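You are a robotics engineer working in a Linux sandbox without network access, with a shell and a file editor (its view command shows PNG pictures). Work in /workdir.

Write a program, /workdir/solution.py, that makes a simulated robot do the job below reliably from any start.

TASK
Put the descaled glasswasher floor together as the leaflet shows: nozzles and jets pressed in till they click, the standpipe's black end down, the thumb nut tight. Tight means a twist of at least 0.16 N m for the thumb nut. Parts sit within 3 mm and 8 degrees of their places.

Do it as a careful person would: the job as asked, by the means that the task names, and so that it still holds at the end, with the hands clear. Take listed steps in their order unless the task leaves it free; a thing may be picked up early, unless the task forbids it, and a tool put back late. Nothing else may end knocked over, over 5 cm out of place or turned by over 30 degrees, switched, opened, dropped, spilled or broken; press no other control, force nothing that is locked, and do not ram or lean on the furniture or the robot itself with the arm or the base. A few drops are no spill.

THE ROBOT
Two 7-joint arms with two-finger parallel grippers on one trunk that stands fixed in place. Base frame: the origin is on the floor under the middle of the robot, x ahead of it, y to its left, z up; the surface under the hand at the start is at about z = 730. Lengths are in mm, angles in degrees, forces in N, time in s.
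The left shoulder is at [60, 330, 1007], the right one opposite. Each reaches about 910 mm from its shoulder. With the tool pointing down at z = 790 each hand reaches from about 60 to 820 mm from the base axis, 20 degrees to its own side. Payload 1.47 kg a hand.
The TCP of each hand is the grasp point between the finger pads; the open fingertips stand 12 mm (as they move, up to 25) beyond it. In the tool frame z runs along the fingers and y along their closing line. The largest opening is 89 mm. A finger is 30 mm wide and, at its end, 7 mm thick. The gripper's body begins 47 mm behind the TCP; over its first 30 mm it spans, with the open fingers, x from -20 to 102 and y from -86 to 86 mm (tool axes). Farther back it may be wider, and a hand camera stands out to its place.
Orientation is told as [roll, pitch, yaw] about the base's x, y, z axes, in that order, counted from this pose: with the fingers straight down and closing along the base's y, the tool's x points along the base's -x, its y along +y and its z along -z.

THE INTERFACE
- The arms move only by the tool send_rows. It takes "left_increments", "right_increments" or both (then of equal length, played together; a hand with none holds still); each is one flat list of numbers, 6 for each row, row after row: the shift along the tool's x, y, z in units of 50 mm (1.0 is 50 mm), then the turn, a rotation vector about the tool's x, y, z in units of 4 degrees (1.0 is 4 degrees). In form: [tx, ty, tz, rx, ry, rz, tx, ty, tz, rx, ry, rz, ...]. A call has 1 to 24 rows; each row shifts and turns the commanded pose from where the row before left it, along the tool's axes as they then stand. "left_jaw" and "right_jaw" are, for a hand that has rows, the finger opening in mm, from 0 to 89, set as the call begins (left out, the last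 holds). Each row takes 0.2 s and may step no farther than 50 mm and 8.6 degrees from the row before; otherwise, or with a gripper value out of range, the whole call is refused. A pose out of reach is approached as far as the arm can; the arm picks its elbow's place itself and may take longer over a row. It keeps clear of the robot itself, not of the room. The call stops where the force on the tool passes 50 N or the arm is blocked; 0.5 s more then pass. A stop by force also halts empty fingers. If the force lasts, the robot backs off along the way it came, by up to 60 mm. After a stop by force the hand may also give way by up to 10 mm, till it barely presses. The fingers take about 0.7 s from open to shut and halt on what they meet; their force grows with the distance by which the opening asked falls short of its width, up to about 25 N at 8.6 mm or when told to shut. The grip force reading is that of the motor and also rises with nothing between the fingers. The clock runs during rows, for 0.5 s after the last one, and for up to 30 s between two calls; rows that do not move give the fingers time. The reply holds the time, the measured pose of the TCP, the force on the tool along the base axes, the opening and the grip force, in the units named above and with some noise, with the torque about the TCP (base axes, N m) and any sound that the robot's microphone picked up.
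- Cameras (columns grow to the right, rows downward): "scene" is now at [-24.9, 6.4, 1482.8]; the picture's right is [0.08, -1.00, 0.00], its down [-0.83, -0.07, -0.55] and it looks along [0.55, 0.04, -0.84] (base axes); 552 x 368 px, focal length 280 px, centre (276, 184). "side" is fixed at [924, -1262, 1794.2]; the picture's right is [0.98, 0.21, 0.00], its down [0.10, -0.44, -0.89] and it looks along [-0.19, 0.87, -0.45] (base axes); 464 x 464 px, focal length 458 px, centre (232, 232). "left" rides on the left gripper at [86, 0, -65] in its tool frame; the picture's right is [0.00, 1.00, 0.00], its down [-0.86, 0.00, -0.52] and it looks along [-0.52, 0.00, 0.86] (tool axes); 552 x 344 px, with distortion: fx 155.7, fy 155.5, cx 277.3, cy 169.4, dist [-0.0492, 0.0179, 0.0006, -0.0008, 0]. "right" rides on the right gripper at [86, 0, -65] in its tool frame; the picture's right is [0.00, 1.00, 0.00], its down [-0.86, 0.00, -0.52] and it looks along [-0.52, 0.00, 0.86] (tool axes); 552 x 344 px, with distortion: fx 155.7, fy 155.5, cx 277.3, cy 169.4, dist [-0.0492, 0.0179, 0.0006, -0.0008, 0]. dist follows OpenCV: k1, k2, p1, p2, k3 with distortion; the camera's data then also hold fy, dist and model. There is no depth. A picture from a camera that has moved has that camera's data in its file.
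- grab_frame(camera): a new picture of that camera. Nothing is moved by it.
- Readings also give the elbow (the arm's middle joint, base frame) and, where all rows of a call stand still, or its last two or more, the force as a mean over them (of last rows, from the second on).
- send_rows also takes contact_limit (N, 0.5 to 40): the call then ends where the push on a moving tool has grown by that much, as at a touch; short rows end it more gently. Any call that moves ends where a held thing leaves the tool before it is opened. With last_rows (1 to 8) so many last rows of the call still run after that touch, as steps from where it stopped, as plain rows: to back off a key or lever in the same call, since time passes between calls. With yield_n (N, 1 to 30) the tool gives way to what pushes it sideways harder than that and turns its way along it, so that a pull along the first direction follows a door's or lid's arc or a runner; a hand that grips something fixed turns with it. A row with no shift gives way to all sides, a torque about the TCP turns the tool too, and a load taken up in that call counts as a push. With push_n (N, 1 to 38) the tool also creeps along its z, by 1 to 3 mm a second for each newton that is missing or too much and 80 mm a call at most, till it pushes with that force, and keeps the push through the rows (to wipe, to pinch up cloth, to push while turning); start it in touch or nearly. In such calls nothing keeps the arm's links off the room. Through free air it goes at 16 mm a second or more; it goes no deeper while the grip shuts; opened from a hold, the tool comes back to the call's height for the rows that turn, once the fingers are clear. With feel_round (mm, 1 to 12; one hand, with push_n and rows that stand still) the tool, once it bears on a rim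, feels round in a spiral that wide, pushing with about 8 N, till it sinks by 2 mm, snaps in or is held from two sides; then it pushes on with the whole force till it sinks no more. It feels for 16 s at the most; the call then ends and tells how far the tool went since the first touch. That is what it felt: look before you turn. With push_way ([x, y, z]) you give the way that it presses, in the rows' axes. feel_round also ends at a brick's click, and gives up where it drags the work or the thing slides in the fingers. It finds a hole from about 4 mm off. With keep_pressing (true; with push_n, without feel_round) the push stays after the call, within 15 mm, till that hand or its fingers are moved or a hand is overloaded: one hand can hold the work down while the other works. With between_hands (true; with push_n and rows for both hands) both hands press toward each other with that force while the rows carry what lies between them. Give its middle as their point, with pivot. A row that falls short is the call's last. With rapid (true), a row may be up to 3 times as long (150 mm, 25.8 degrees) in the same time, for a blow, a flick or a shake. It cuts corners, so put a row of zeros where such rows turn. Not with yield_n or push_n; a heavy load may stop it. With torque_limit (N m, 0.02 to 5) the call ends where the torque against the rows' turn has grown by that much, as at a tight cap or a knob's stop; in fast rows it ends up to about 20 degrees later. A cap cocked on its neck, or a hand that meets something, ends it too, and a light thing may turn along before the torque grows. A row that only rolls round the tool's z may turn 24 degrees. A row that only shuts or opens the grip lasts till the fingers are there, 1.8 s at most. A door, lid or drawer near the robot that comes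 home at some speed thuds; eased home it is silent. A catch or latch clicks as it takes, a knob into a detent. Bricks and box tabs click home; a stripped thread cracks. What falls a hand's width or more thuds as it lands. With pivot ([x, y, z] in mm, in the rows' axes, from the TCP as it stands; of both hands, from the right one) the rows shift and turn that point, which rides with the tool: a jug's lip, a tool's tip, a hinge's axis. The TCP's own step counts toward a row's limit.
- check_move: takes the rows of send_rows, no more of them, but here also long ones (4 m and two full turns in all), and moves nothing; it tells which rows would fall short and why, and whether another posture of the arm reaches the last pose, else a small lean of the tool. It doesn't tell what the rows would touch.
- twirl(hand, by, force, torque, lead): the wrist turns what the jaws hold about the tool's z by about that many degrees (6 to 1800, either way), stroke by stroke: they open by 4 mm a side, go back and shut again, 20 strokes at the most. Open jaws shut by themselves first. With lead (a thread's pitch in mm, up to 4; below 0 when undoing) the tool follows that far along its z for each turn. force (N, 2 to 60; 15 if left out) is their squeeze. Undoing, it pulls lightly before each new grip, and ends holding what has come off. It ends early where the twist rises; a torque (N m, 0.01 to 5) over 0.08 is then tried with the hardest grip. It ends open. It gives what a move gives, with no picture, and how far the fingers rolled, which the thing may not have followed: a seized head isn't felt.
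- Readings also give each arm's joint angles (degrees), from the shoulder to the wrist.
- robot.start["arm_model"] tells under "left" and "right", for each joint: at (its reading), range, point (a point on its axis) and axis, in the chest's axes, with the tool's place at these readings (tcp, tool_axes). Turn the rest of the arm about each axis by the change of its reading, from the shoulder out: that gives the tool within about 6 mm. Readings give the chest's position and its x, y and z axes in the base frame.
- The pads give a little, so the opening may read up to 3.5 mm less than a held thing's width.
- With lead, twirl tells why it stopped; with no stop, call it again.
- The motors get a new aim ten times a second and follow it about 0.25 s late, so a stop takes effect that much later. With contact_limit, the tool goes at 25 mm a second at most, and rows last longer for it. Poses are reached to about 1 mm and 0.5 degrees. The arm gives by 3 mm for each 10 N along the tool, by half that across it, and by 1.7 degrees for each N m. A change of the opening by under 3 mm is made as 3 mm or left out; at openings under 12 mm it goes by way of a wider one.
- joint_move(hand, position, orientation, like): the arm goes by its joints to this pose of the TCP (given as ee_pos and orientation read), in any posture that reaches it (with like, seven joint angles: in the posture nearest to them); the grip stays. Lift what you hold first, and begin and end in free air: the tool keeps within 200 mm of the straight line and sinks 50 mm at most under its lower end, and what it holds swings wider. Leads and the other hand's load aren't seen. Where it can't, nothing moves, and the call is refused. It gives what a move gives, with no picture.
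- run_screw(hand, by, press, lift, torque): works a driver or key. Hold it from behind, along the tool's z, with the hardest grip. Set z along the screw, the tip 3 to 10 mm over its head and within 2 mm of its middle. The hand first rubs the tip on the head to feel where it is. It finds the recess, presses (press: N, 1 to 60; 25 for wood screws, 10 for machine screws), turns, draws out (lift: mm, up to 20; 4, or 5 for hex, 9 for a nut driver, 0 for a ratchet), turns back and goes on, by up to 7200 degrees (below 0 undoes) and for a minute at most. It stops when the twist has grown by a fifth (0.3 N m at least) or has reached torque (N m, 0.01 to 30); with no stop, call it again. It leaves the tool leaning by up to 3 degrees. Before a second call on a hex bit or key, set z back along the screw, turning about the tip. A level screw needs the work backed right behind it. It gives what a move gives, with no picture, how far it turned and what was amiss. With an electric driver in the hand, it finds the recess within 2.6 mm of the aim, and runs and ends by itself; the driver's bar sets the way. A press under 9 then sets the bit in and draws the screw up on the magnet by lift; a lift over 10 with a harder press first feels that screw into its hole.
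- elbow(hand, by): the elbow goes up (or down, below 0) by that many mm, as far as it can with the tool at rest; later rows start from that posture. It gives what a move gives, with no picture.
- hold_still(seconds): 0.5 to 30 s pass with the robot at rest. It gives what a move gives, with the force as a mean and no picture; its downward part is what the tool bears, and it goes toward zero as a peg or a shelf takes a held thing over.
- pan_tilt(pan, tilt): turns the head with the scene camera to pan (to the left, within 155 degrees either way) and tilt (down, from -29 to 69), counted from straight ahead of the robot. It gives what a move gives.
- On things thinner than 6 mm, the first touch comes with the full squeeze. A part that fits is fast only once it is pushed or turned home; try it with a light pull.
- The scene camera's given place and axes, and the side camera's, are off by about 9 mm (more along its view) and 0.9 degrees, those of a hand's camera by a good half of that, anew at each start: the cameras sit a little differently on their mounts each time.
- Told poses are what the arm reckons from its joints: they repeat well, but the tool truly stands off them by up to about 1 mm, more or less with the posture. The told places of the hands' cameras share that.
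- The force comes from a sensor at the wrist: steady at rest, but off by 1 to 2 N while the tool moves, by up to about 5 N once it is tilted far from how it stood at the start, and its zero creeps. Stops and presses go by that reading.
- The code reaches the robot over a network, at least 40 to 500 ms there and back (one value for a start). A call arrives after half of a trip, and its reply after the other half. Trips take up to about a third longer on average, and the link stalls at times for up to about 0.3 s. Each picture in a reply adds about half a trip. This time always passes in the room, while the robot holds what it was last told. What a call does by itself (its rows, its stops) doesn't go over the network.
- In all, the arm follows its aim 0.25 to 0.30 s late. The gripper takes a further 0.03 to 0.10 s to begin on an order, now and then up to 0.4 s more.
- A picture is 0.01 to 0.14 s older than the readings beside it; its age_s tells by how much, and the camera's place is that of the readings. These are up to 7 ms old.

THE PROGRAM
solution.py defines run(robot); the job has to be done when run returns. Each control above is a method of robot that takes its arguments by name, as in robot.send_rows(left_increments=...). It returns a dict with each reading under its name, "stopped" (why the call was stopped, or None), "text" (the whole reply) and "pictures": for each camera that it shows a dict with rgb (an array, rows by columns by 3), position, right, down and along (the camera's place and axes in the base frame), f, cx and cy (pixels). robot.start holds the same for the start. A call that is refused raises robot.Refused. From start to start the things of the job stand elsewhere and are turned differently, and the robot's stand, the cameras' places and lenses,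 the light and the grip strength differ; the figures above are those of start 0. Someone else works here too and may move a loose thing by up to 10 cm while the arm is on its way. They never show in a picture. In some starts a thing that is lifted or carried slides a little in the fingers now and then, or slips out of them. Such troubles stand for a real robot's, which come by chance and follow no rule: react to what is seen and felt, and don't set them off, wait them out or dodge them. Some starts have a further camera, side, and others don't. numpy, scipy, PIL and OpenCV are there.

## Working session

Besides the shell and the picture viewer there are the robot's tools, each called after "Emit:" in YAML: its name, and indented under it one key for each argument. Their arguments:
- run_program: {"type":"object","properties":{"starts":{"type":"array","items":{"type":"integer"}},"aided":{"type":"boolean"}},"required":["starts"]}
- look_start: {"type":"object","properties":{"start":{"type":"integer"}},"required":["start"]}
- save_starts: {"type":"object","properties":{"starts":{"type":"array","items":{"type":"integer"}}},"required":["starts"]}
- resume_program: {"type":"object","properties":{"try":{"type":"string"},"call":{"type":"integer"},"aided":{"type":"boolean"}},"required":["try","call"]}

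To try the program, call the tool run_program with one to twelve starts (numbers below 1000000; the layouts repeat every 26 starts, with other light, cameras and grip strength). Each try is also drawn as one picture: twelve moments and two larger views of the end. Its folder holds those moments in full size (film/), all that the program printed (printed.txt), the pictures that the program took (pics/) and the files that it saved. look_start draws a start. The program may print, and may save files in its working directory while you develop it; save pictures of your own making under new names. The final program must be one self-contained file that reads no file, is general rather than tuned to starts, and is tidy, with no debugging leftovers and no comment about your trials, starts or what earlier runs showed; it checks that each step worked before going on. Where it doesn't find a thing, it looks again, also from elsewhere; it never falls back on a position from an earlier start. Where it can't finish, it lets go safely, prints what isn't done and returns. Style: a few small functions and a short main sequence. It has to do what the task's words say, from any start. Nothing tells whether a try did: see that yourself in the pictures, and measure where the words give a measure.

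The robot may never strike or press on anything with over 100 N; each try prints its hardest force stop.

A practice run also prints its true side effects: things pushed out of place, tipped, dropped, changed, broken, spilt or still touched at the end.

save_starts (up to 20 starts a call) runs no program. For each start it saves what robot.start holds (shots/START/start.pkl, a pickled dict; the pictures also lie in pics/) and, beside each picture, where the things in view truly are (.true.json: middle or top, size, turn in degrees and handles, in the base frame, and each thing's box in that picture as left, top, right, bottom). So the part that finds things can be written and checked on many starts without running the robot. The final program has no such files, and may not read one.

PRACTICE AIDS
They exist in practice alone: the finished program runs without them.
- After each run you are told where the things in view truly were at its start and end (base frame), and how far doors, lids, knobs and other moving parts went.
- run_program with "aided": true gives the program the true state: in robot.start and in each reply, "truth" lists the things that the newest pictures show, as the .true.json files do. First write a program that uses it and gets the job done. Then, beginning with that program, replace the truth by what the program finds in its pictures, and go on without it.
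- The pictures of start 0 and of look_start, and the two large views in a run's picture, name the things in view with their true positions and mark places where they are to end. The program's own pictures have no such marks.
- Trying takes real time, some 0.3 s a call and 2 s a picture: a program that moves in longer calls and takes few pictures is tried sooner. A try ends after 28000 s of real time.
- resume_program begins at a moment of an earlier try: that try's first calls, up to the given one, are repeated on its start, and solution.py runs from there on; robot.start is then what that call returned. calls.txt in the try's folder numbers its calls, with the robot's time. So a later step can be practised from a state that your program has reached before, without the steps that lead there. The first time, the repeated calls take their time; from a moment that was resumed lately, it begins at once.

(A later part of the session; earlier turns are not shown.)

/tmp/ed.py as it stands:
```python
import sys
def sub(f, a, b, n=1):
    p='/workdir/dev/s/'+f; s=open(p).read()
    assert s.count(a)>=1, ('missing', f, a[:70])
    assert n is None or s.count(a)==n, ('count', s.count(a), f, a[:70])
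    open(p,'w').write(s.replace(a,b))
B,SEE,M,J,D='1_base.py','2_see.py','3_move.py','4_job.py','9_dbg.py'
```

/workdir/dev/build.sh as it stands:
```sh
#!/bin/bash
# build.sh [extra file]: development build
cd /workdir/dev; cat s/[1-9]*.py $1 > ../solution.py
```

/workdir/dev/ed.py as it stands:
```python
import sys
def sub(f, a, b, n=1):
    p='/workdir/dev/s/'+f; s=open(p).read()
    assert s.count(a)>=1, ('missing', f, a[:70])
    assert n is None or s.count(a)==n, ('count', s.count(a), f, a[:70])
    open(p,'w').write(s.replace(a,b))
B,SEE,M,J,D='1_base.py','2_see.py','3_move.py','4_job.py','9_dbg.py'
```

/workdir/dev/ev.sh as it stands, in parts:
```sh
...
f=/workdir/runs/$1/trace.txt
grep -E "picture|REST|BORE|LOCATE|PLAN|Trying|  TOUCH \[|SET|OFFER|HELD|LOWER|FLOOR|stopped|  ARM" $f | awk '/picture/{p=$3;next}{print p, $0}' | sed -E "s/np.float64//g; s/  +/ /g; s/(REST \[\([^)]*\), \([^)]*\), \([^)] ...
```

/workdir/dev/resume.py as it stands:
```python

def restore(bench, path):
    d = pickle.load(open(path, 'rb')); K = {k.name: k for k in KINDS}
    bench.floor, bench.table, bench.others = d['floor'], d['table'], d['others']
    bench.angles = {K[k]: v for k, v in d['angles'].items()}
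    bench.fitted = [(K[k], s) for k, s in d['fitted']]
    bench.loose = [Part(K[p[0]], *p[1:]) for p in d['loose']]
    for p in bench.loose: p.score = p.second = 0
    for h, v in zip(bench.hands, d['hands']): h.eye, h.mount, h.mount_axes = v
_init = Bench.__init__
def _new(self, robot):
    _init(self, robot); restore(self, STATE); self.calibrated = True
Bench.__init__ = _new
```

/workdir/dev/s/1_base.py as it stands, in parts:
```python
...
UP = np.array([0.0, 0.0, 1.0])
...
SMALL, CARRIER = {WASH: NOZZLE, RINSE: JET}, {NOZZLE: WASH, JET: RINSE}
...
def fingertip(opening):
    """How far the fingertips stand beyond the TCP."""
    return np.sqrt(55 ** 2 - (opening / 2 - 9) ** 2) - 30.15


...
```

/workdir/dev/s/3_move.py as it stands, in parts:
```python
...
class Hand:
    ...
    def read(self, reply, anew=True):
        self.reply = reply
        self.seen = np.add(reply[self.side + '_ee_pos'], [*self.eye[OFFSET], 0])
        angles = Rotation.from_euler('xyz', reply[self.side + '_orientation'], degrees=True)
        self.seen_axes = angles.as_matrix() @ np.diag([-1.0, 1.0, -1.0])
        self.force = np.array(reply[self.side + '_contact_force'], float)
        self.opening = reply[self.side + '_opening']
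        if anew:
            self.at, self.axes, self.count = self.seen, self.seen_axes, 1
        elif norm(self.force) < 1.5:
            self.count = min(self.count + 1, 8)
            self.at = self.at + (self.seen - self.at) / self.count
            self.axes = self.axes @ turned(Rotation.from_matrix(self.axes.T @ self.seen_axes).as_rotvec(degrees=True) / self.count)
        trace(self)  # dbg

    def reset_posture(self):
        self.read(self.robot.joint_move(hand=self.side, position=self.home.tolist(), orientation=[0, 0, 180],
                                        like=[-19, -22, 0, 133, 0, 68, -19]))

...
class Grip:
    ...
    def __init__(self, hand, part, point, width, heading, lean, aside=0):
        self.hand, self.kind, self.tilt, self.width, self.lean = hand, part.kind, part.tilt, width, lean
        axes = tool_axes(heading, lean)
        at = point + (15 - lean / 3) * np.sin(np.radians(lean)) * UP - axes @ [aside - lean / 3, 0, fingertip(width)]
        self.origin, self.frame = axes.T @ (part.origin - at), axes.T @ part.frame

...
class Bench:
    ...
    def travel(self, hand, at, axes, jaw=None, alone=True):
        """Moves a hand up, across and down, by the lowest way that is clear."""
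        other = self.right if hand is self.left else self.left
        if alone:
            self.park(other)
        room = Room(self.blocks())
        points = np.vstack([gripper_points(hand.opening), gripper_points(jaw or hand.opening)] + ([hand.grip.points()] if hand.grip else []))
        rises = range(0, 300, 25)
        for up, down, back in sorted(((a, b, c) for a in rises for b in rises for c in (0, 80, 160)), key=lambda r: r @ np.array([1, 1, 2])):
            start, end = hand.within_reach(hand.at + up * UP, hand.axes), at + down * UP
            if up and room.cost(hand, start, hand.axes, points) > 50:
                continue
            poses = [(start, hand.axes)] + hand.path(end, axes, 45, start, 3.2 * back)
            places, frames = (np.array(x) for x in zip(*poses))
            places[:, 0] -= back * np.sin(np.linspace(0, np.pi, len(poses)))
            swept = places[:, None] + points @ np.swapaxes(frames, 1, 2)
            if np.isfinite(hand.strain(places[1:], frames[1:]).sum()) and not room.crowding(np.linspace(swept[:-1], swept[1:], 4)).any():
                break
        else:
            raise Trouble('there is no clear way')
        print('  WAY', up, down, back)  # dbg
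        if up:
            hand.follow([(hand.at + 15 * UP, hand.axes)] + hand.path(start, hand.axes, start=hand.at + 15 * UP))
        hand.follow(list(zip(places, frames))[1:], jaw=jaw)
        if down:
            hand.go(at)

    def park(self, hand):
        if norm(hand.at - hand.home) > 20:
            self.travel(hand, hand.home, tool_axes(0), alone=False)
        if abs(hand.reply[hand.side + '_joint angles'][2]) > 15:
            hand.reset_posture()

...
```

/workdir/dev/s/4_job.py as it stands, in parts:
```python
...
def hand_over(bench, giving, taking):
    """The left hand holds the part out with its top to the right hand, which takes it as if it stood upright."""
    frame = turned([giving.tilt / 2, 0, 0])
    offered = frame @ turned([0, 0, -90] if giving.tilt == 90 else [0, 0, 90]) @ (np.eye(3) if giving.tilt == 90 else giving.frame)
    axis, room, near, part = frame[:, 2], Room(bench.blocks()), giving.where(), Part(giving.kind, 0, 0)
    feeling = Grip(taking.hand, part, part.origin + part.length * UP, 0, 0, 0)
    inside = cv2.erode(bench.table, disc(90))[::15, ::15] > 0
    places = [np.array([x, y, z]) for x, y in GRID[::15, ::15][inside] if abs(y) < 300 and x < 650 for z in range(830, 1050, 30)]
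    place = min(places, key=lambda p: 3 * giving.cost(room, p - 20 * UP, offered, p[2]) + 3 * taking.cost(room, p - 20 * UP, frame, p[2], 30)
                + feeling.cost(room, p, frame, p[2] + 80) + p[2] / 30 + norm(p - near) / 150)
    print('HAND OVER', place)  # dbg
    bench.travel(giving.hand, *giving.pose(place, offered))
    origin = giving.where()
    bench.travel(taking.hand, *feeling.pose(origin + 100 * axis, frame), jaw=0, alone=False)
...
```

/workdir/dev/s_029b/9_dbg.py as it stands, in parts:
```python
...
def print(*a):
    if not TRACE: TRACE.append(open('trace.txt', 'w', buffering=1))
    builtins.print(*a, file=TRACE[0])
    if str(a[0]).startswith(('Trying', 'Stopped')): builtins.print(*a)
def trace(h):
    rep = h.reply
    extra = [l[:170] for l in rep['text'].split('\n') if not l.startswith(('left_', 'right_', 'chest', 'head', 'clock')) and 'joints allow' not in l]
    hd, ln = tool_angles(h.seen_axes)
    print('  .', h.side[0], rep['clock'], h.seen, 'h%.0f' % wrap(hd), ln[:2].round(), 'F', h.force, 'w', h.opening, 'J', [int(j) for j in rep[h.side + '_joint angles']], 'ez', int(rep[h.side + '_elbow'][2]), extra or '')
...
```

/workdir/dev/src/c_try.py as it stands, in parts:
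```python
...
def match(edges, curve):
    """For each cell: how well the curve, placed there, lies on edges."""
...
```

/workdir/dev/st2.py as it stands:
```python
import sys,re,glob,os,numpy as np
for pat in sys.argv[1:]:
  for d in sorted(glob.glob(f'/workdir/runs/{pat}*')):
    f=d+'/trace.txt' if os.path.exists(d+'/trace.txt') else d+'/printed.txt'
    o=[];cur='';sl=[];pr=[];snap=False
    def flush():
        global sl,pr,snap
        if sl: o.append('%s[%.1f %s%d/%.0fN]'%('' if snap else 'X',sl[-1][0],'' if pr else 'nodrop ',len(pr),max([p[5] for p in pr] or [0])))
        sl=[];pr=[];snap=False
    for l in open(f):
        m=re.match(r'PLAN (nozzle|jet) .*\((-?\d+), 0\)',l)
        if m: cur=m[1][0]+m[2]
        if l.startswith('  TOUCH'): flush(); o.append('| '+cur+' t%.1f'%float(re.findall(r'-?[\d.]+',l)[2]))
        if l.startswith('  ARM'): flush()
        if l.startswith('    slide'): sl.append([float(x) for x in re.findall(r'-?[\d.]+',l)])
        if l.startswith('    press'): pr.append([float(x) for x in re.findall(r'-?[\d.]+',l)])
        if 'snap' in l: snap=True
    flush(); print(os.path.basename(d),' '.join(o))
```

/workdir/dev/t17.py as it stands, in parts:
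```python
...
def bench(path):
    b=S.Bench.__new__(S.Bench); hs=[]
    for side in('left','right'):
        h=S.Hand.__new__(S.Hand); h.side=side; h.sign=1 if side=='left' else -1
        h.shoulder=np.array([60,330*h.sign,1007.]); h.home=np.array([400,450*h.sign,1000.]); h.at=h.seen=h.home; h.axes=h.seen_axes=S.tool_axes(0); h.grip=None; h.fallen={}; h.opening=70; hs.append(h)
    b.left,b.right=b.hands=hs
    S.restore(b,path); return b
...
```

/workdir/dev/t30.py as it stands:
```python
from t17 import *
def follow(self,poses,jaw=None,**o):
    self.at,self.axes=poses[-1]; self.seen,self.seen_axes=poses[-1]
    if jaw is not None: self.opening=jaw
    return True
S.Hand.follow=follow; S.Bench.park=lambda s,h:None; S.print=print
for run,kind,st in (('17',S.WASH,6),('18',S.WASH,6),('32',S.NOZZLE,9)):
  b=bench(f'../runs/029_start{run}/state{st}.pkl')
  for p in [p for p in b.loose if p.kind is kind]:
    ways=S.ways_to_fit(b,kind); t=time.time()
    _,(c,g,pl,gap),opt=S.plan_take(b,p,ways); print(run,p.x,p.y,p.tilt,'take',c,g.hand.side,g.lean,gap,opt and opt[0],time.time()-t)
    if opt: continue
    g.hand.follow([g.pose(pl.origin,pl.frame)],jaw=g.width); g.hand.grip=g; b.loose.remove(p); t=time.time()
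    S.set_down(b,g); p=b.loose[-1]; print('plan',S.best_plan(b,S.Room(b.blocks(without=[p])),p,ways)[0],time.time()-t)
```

```bash
cd /workdir/dev; f(){ sed -E 's/; the commanded pose.*//; s/the force on the tool changed by as much as was asked/TOUCH/' | cut -c1-260; }; grep -B5 "Trying" ../runs/030_start33/trace.txt | f; echo == 17; grep -B8 "Trying" ../runs/030_start17/trace.txt | sed -E 's/ J \[[^]]*\] ez [0-9]+//' | f; echo == 32;  grep -B8 "Trying again: the jet" ../runs/030_start32/trace.txt | sed -E 's/ J \[[^]]*\] ez [0-9]+//' | f
```

```text
  . l 623.2 [688.36  -6.8  922.9 ] h-2 [ -2. -41.] F [1.5 0.8 0.6] w 18.0 J [26, 70, 58, 30, 93, -66, -124] ez 1077 
  . l 624.5 [688.46  -6.6  923.3 ] h-2 [ -1. -41.] F [1.5 0.7 0.6] w 18.0 J [26, 70, 58, 30, 93, -66, -124] ez 1078 
  . picture 49
  HELD nozzle [-0.19  2.28] [0.85]
  . l 625.7 [688.46  -6.6  923.2 ] h-2 [ -1. -41.] F [1.5 0.9 0.6] w 18.0 J [26, 70, 58, 30, 93, -66, -124] ez 1078 ['left hand out of reach, approached as far as the arm can: row 1 (row 1: the arm is stretched; short by 4.0 mm and 0.0 degrees)']
Trying again: out of reach
  . l 626.6 [688.46  -6.6  923.2 ] h-2 [ -1. -41.] F [1.5 0.7 0.7] w 18.0 J [26, 70, 58, 30, 93, -66, -124] ez 1078 
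SET DOWN 480.0 10.0 330
  WAY 25 0 0
  . l 633.0 [686.96  -4.8  930.2 ] h-2 [ -2. -41.] F [1.6 0.7 0.4] w 18.0 J [29, 72, 59, 20, 93, -68, -130] ez 1069 ['left hand out of reach, approached as far as the arm can: row 1 (row 1: the arm is stretched; short by 9.0 mm and 0.0 degrees)']
Trying again: out of reach
== 17
  . r 987.4 [618.91 106.42 875.  ] h0 [45.  0.] F [0.8 0.3 1.5] w 0.0 
  . r 988.4 [618.81 106.32 873.6 ] h-4 [ 45. -11.] F [0.6 0.2 1.4] w 38.0 
  . r 989.4 [618.61 106.42 874.7 ] h-4 [ 45. -11.] F [0.9 0.4 1.5] w 38.0 
  . picture 79
  OFFERED [ 1.37 -0.28] [0.84]
  . r 991.4 [619.81 123.92 856.5 ] h-4 [ 45. -11.] F [0.9 0.4 1.8] w 38.0 
  . r 993.6 [619.81 124.12 856.6 ] h-4 [ 45. -11.] F [0.4 0.7 3.4] w 13.7 
  . l 994.4 [619.57 170.79 837.8 ] h90 [-45.   0.] F [ 0.8 -0.3  0. ] w 30.8 ['heard: thud', 'stopped in row 2 (right hand): the held thing left the tool
Trying again: stopped in row 2 (right hand): the held thing left the tool
  . l 996.6 [619.67 199.19 866.  ] h90 [-45.   0.] F [ 0.5 -0.1  0.1] w 30.8 
  WAY 0 0 0
  . l 1000.5 [399.87 450.19 999.9 ] h0 [ 0. -0.] F [ 0.4 -0.6 -0.1] w 30.8 
  . r 1003.0 [620.01 123.42 903.7 ] h-4 [ 45. -11.] F [0.8 0.5 1.6] w 0.0 
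Trying again: the jet slipped out of the fingers
== 32
  . r 1104.6 [620.42 124.71 858.5 ] h-4 [ 44. -11.] F [-0.3 -0.5  0.7] w 14.0 
  . l 1106.1 [620.18 171.27 837.3 ] h90 [-45.  -0.] F [-0.9 -0.5  0.5] w 30.8 
  . l 1107.1 [619.48 213.87 880.  ] h90 [-45.  -0.] F [-0.6 -0.1  0.4] w 30.8 
  WAY 0 0 0
  . l 1110.8 [ 399.18  449.77 1000.3 ] h0 [ 0. -0.] F [-1.1 -0.2  0.5] w 30.8 
  . l 1112.1 [ 400.28  450.87 1000.1 ] h0 [ 0. -0.] F [-0.7 -0.2  0.5] w 30.8 
  WAY 0 0 0
  . r 1114.8 [501.42   4.01 919.1 ] h41 [ 7. -8.] F [-0.1  0.   0.5] w 0.0 ['stopped in row 9 (right hand): the held thing left the tool
Trying again: the jet slipped out of the fingers
```

```bash
cd /workdir/dev; grep -B22 -m1 "Trying" ../runs/030_start33/trace.txt | sed -E 's/ F \[[^]]*\]//' | cut -c1-150; python3 - <<'E'
import re,glob
for f in sorted(glob.glob('/workdir/runs/0[23][09]_*/trace.txt')):
    n=0;mx=0
    for l in open(f):
        m=re.match(r'  \. ([lr]) .* J \[(.*?)\]',l)
        if m:
            J=list(map(int,m[2].split(',')))
            if J[5]<-5: n+=1
    if n: print(f.split('/')[-2],n,end='; ')
E
```

```text
  REST [ 4.  7. 15. 17. 16. 19. 19. 14. 16. 24.]
  BORE 0.41
  LOCATE nozzle 0 [497.96 503.47  13.42] [0.9] 730.0
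PLANS [np.float64(8.3)]
PLAN nozzle 0 left lean 40 h 345 gap 16 0.5 (np.float64(7.7), 40, (115, 0), np.float64(357.90972986776626))
  WAY 0 0 0
  . l 610.7 [494.16 505.4  825.5 ] h-15 [-10. -39.] w 33.5 J [-85, 12, 61, 141, 86, 15, -126] ez 1287 
  . l 611.8 [493.96 505.6  825.4 ] h-15 [-10. -39.] w 33.5 J [-85, 12, 61, 141, 86, 15, -125] ez 1287 
  . picture 48
  REST [ 8. 13. 32. 33. 36. 37. 34. 33. 33. 44.]
  BORE 0.41
  LOCATE nozzle 0 [498.04 504.45  13.4 ] [0.92] 730.0
  . l 613.4 [494.36 506.9  799.7 ] h-15 [-10. -39.] w 33.5 J [-83, 20, 58, 139, 93, 10, -136] ez 1271 
  . l 615.5 [493.66 506.7  769.7 ] h-15 [-10. -39.] w 33.5 J [-78, 27, 53, 135, 104, 7, -151] ez 1251 
  . l 616.8 [493.56 506.7  769.8 ] h-15 [-10. -39.] w 18.0 J [-78, 27, 53, 135, 104, 7, -151] ez 1251 
  WAY 25 0 0
  . l 617.9 [493.06 506.4  794.4 ] h-15 [-10. -39.] w 18.0 J [-84, 23, 60, 139, 94, 7, -139] ez 1266 
  . l 623.2 [688.36  -6.8  922.9 ] h-2 [ -2. -41.] w 18.0 J [26, 70, 58, 30, 93, -66, -124] ez 1077 
  . l 624.5 [688.46  -6.6  923.3 ] h-2 [ -1. -41.] w 18.0 J [26, 70, 58, 30, 93, -66, -124] ez 1078 
  . picture 49
  HELD nozzle [-0.19  2.28] [0.85]
  . l 625.7 [688.46  -6.6  923.2 ] h-2 [ -1. -41.] w 18.0 J [26, 70, 58, 30, 93, -66, -124] ez 1078 ['left hand out of reach, approached as far as the
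Trying again: out of reach
029_start13 2; 029_start14 4; 029_start15 4; 029_start16 28; 029_start19 5; 029_start35 4; 030_start21 4; 030_start23 4; 030_start24 4; 030_start33 13; 
```

```bash
cd /workdir/dev; python3 - <<'E'
import re,glob
for f in sorted(glob.glob('/workdir/runs/030_*/trace.txt')):
    J={};out=[];pend=False
    for l in open(f):
        if l.startswith('  WAY'): pend=True
        m=re.match(r'  \. ([lr]) .* J \[(.*?)\]',l)
        if m:
            if pend and m[1] in J and J[m[1]][5]<25: out.append(J[m[1]][5])
            pend=False; J[m[1]]=list(map(int,m[2].split(',')))
    print(f.split('/')[-2][9:],out,end='; ')
from ed import *
sub(M,'''        self.opening = reply[self.side + '_opening']
''','''        self.opening, self.joints = reply[self.side + '_opening'], reply[self.side + '_joint angles']
''')
sub(M,'''    def reset_posture(self):
''','''    def may_flip(self):
        """A wrist that is about straight may come out bent the other way, which shortens the reach."""
        return self.joints[5] < 20

    def reset_posture(self):
''')
sub(M,'''        if alone:
            self.park(other)
''','''        if alone:
            self.park(other)
            if hand.may_flip():
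                self.park(hand)
''')
sub(M,"        if abs(hand.reply[hand.side + '_joint angles'][2]) > 15:","        if abs(hand.joints[2]) > 15 or hand.may_flip():")
sub(M,'''        at = point + (15 - lean / 3) * np.sin(np.radians(lean)) * UP - axes @ [aside - lean / 3, 0, fingertip(width)]
''','''        toward_corner = max(lean / 3, min(lean, 10) * (part.kind in CARRIER))
        at = point + (15 - toward_corner) * np.sin(np.radians(lean)) * UP - axes @ [aside - toward_corner, 0, fingertip(width)]
''')
sub(J,"part.origin + part.length * UP, 0, 0, 0)","part.origin + (part.length + 1.2) * UP, 0, 0, 0)")
E
python3 st2.py 030 | tail -15
```

```text
17 [24, 12, 23, 21, 20, 20, 6, 20, 21]; 18 [21, 17, 22, 22, 12, 24, 20, 22, 19, 20, 21]; 21 [10, -4, 17, 21, 23, 18, 18, 18, 19, -26, 18, 24, 10, 23, 20]; 22 [22, 22, 24, 19, 12, 21, 19, 20, 21, 21]; 23 [20, 22, 23, 7, 21, -2, 19, 24, 15, -17, 14]; 24 [21, 19, 24, 23, 12, 5, -21]; 25 []; 27 [23, 6, 22, 23]; 30 [19, 23, 24, 24, 22, 11, 19, 20, 21, 23, 24, 9, 21]; 32 [24, 20, 12, 16, 20, 20, 18, 22, 24, 20, 18, 20, 24, 20, 19]; 33 [6, 23, 9, 9, -1, 14, 15, -9, 7, -66, -68, -37, 23, 6, 16, 0, 14, 22, 12, 19, 22]; 6 [20, 20, 22, 19, 20, 18, 23, 15, 18, 23, 19, 18]; 030_start17 | n115 t0.9 [-0.6 14/14N] | n-115 t0.3 [-1.3 12/13N] | n-60 t0.0 [-0.5 11/12N] | n60 t0.2 [0.0 12/13N] | j-112 t0.7 [0.4 18/12N] | j112 t0.6 [0.9 20/13N] | j-55 t0.3 [0.7 16/13N] | j55 t0.5 [0.8 16/14N]
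030_start18 | n115 t0.2 [-1.1 14/14N] | n-115 t-0.0 [0.7 12/13N] | n60 t-0.2 [-1.4 12/14N] | n-60 t-0.1 [1.0 12/13N] | j-112 t1.7 [-0.3 18/13N] | j112 t1.2 [0.3 21/16N] | j-55 t1.3 [0.1 15/12N] | j55 t0.9 [0.9 15/14N]
030_start21 | n115 t-0.1 [1.0 15/13N] | n60 t-0.0 [-0.6 14/13N] | n-60 t-0.0 [1.1 13/13N] | n-115 t0.5 [0.8 12/14N] | j-112 t-0.4 [0.9 20/15N] | j112 t-0.2 [0.1 23/16N] | j-55 t0.8 [0.6 16/14N] | j55 t0.7 [0.8 17/15N]
030_start22 | n-115 t-0.1 [1.7 10/14N] | n115 t-0.1 [-1.3 14/14N] | n-60 t-0.1 [-1.3 10/14N] | n60 t-0.0 [-2.5 11/13N] | j-112 t1.1 [0.8 16/12N] | j112 t1.0 [0.1 19/15N] | j-55 t1.3 [0.6 16/15N] | j55 t2.2 [0.3 15/15N]
030_start23 | n-115 t-0.1 [0.2 13/14N] | n115 t-0.1 [-0.1 14/14N] | n60 t0.3 [-0.9 13/13N] | n-60 t-0.0 [0.4 14/13N] | j-112 t1.4 [0.7 21/14N] | j112 t1.9 [0.2 20/13N] | j-55 t1.9 [0.7 17/14N] | j55 t2.1 [0.7 17/13N]
030_start24 | n-115 t-0.0 [-0.2 13/14N] | n115 t-0.2 [0.6 15/13N] | n-60 t0.0 [-1.4 12/13N] | n60 t-0.2 [0.1 13/14N] | j-112 t1.9 [1.1 21/14N] | j112 t1.5 [1.0 21/13N] | j-55 t2.3 [0.2 17/14N] | j55 t1.8 [1.6 17/14N]
030_start25 
030_start27 | n-115 t0.1 [0.4 13/14N] | n115 t0.0 [0.4 15/13N] | n-60 t-0.1 [0.5 12/14N] | n60 t-0.0 [-0.9 14/13N] | j-112 t1.8 [0.6 20/13N] | j112 t1.8 [0.4 21/13N] | j-55 t1.1 [0.2 17/12N] | j55 t1.3 [0.4 17/13N]
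030_start30 | n-115 t-0.2 [-0.5 12/13N] | n115 t0.0 [1.1 14/14N] | n-60 t-0.1 [-0.8 12/13N] | n60 t-0.0 X[3.6 nodrop 0/0N] [-0.3 13/14N] | j-112 t2.4 [1.2 19/14N] | j112 t2.4 [0.1 20/14N] | j-55 t2.3 [0.9 16/14N] | j55 t2.3 [0.6 17/14N]
030_start32 | n-115 t-0.3 [0.1 11/13N] | n115 t-0.6 [1.2 13/13N] | n-60 t-0.1 [-0.2 11/14N] | n60 t0.2 [1.6 11/13N] | j-112 t1.1 [-0.2 22/17N] | j112 t0.9 [0.1 19/13N] | j-55 t2.2 [1.4 16/15N] | j55 t1.2 [0.8 15/13N]
030_start33 | n-115 t-0.0 [0.1 15/14N] | n-60 t0.2 [-1.3 14/14N] | n60 t0.4 [-0.5 15/14N] | n115 t0.1 [0.9 15/13N] | j-112 t2.0 [0.7 21/14N] | j112 t1.2 [-0.1 21/14N] | j-55 t0.6 [0.9 16/12N] | j55 t0.9 [0.0 17/13N]
030_start6 | n-115 t-0.1 [-0.4 11/14N] | n115 t-0.1 [0.6 14/14N] | n-60 t-0.2 [-0.8 10/13N] | n60 t1.9 [-1.8 12/13N] | j-112 t2.2 [0.5 21/16N] | j112 t1.0 [0.1 19/14N] | j-55 t0.9 [0.3 15/13N] | j55 t0.1 [1.2 15/13N]
```

```bash
cd /workdir/dev; python3 - <<'E'
from ed import *
sub(M,"return self.joints[5] < 20","return self.joints[5] < 15")
E
./build.sh; python3 t30.py 2>&1 | tail -3 | cut -c1-150
```

```text
  File "sol", line 781, in travel
  File "sol", line 587, in may_flip
AttributeError: 'Hand' object has no attribute 'joints'
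```

```bash
cd /workdir/dev; sed -i 's/h.opening=70; hs/h.opening=70; h.joints=[0,0,0,0,0,68,0]; hs/' t17.py; python3 t30.py 2>&1 | tail -3 | cut -c1-150
```

```text
32 498.0 322.0 0 take 2.211660881762686 left 20 16 4.020733570064176 0.1794118881225586
PLANS [np.float64(4.1)]
32 668.0 -124.0 0 take 1.2574184487560567 right 10 16 2.8428266315833692 0.1763317584991455
```

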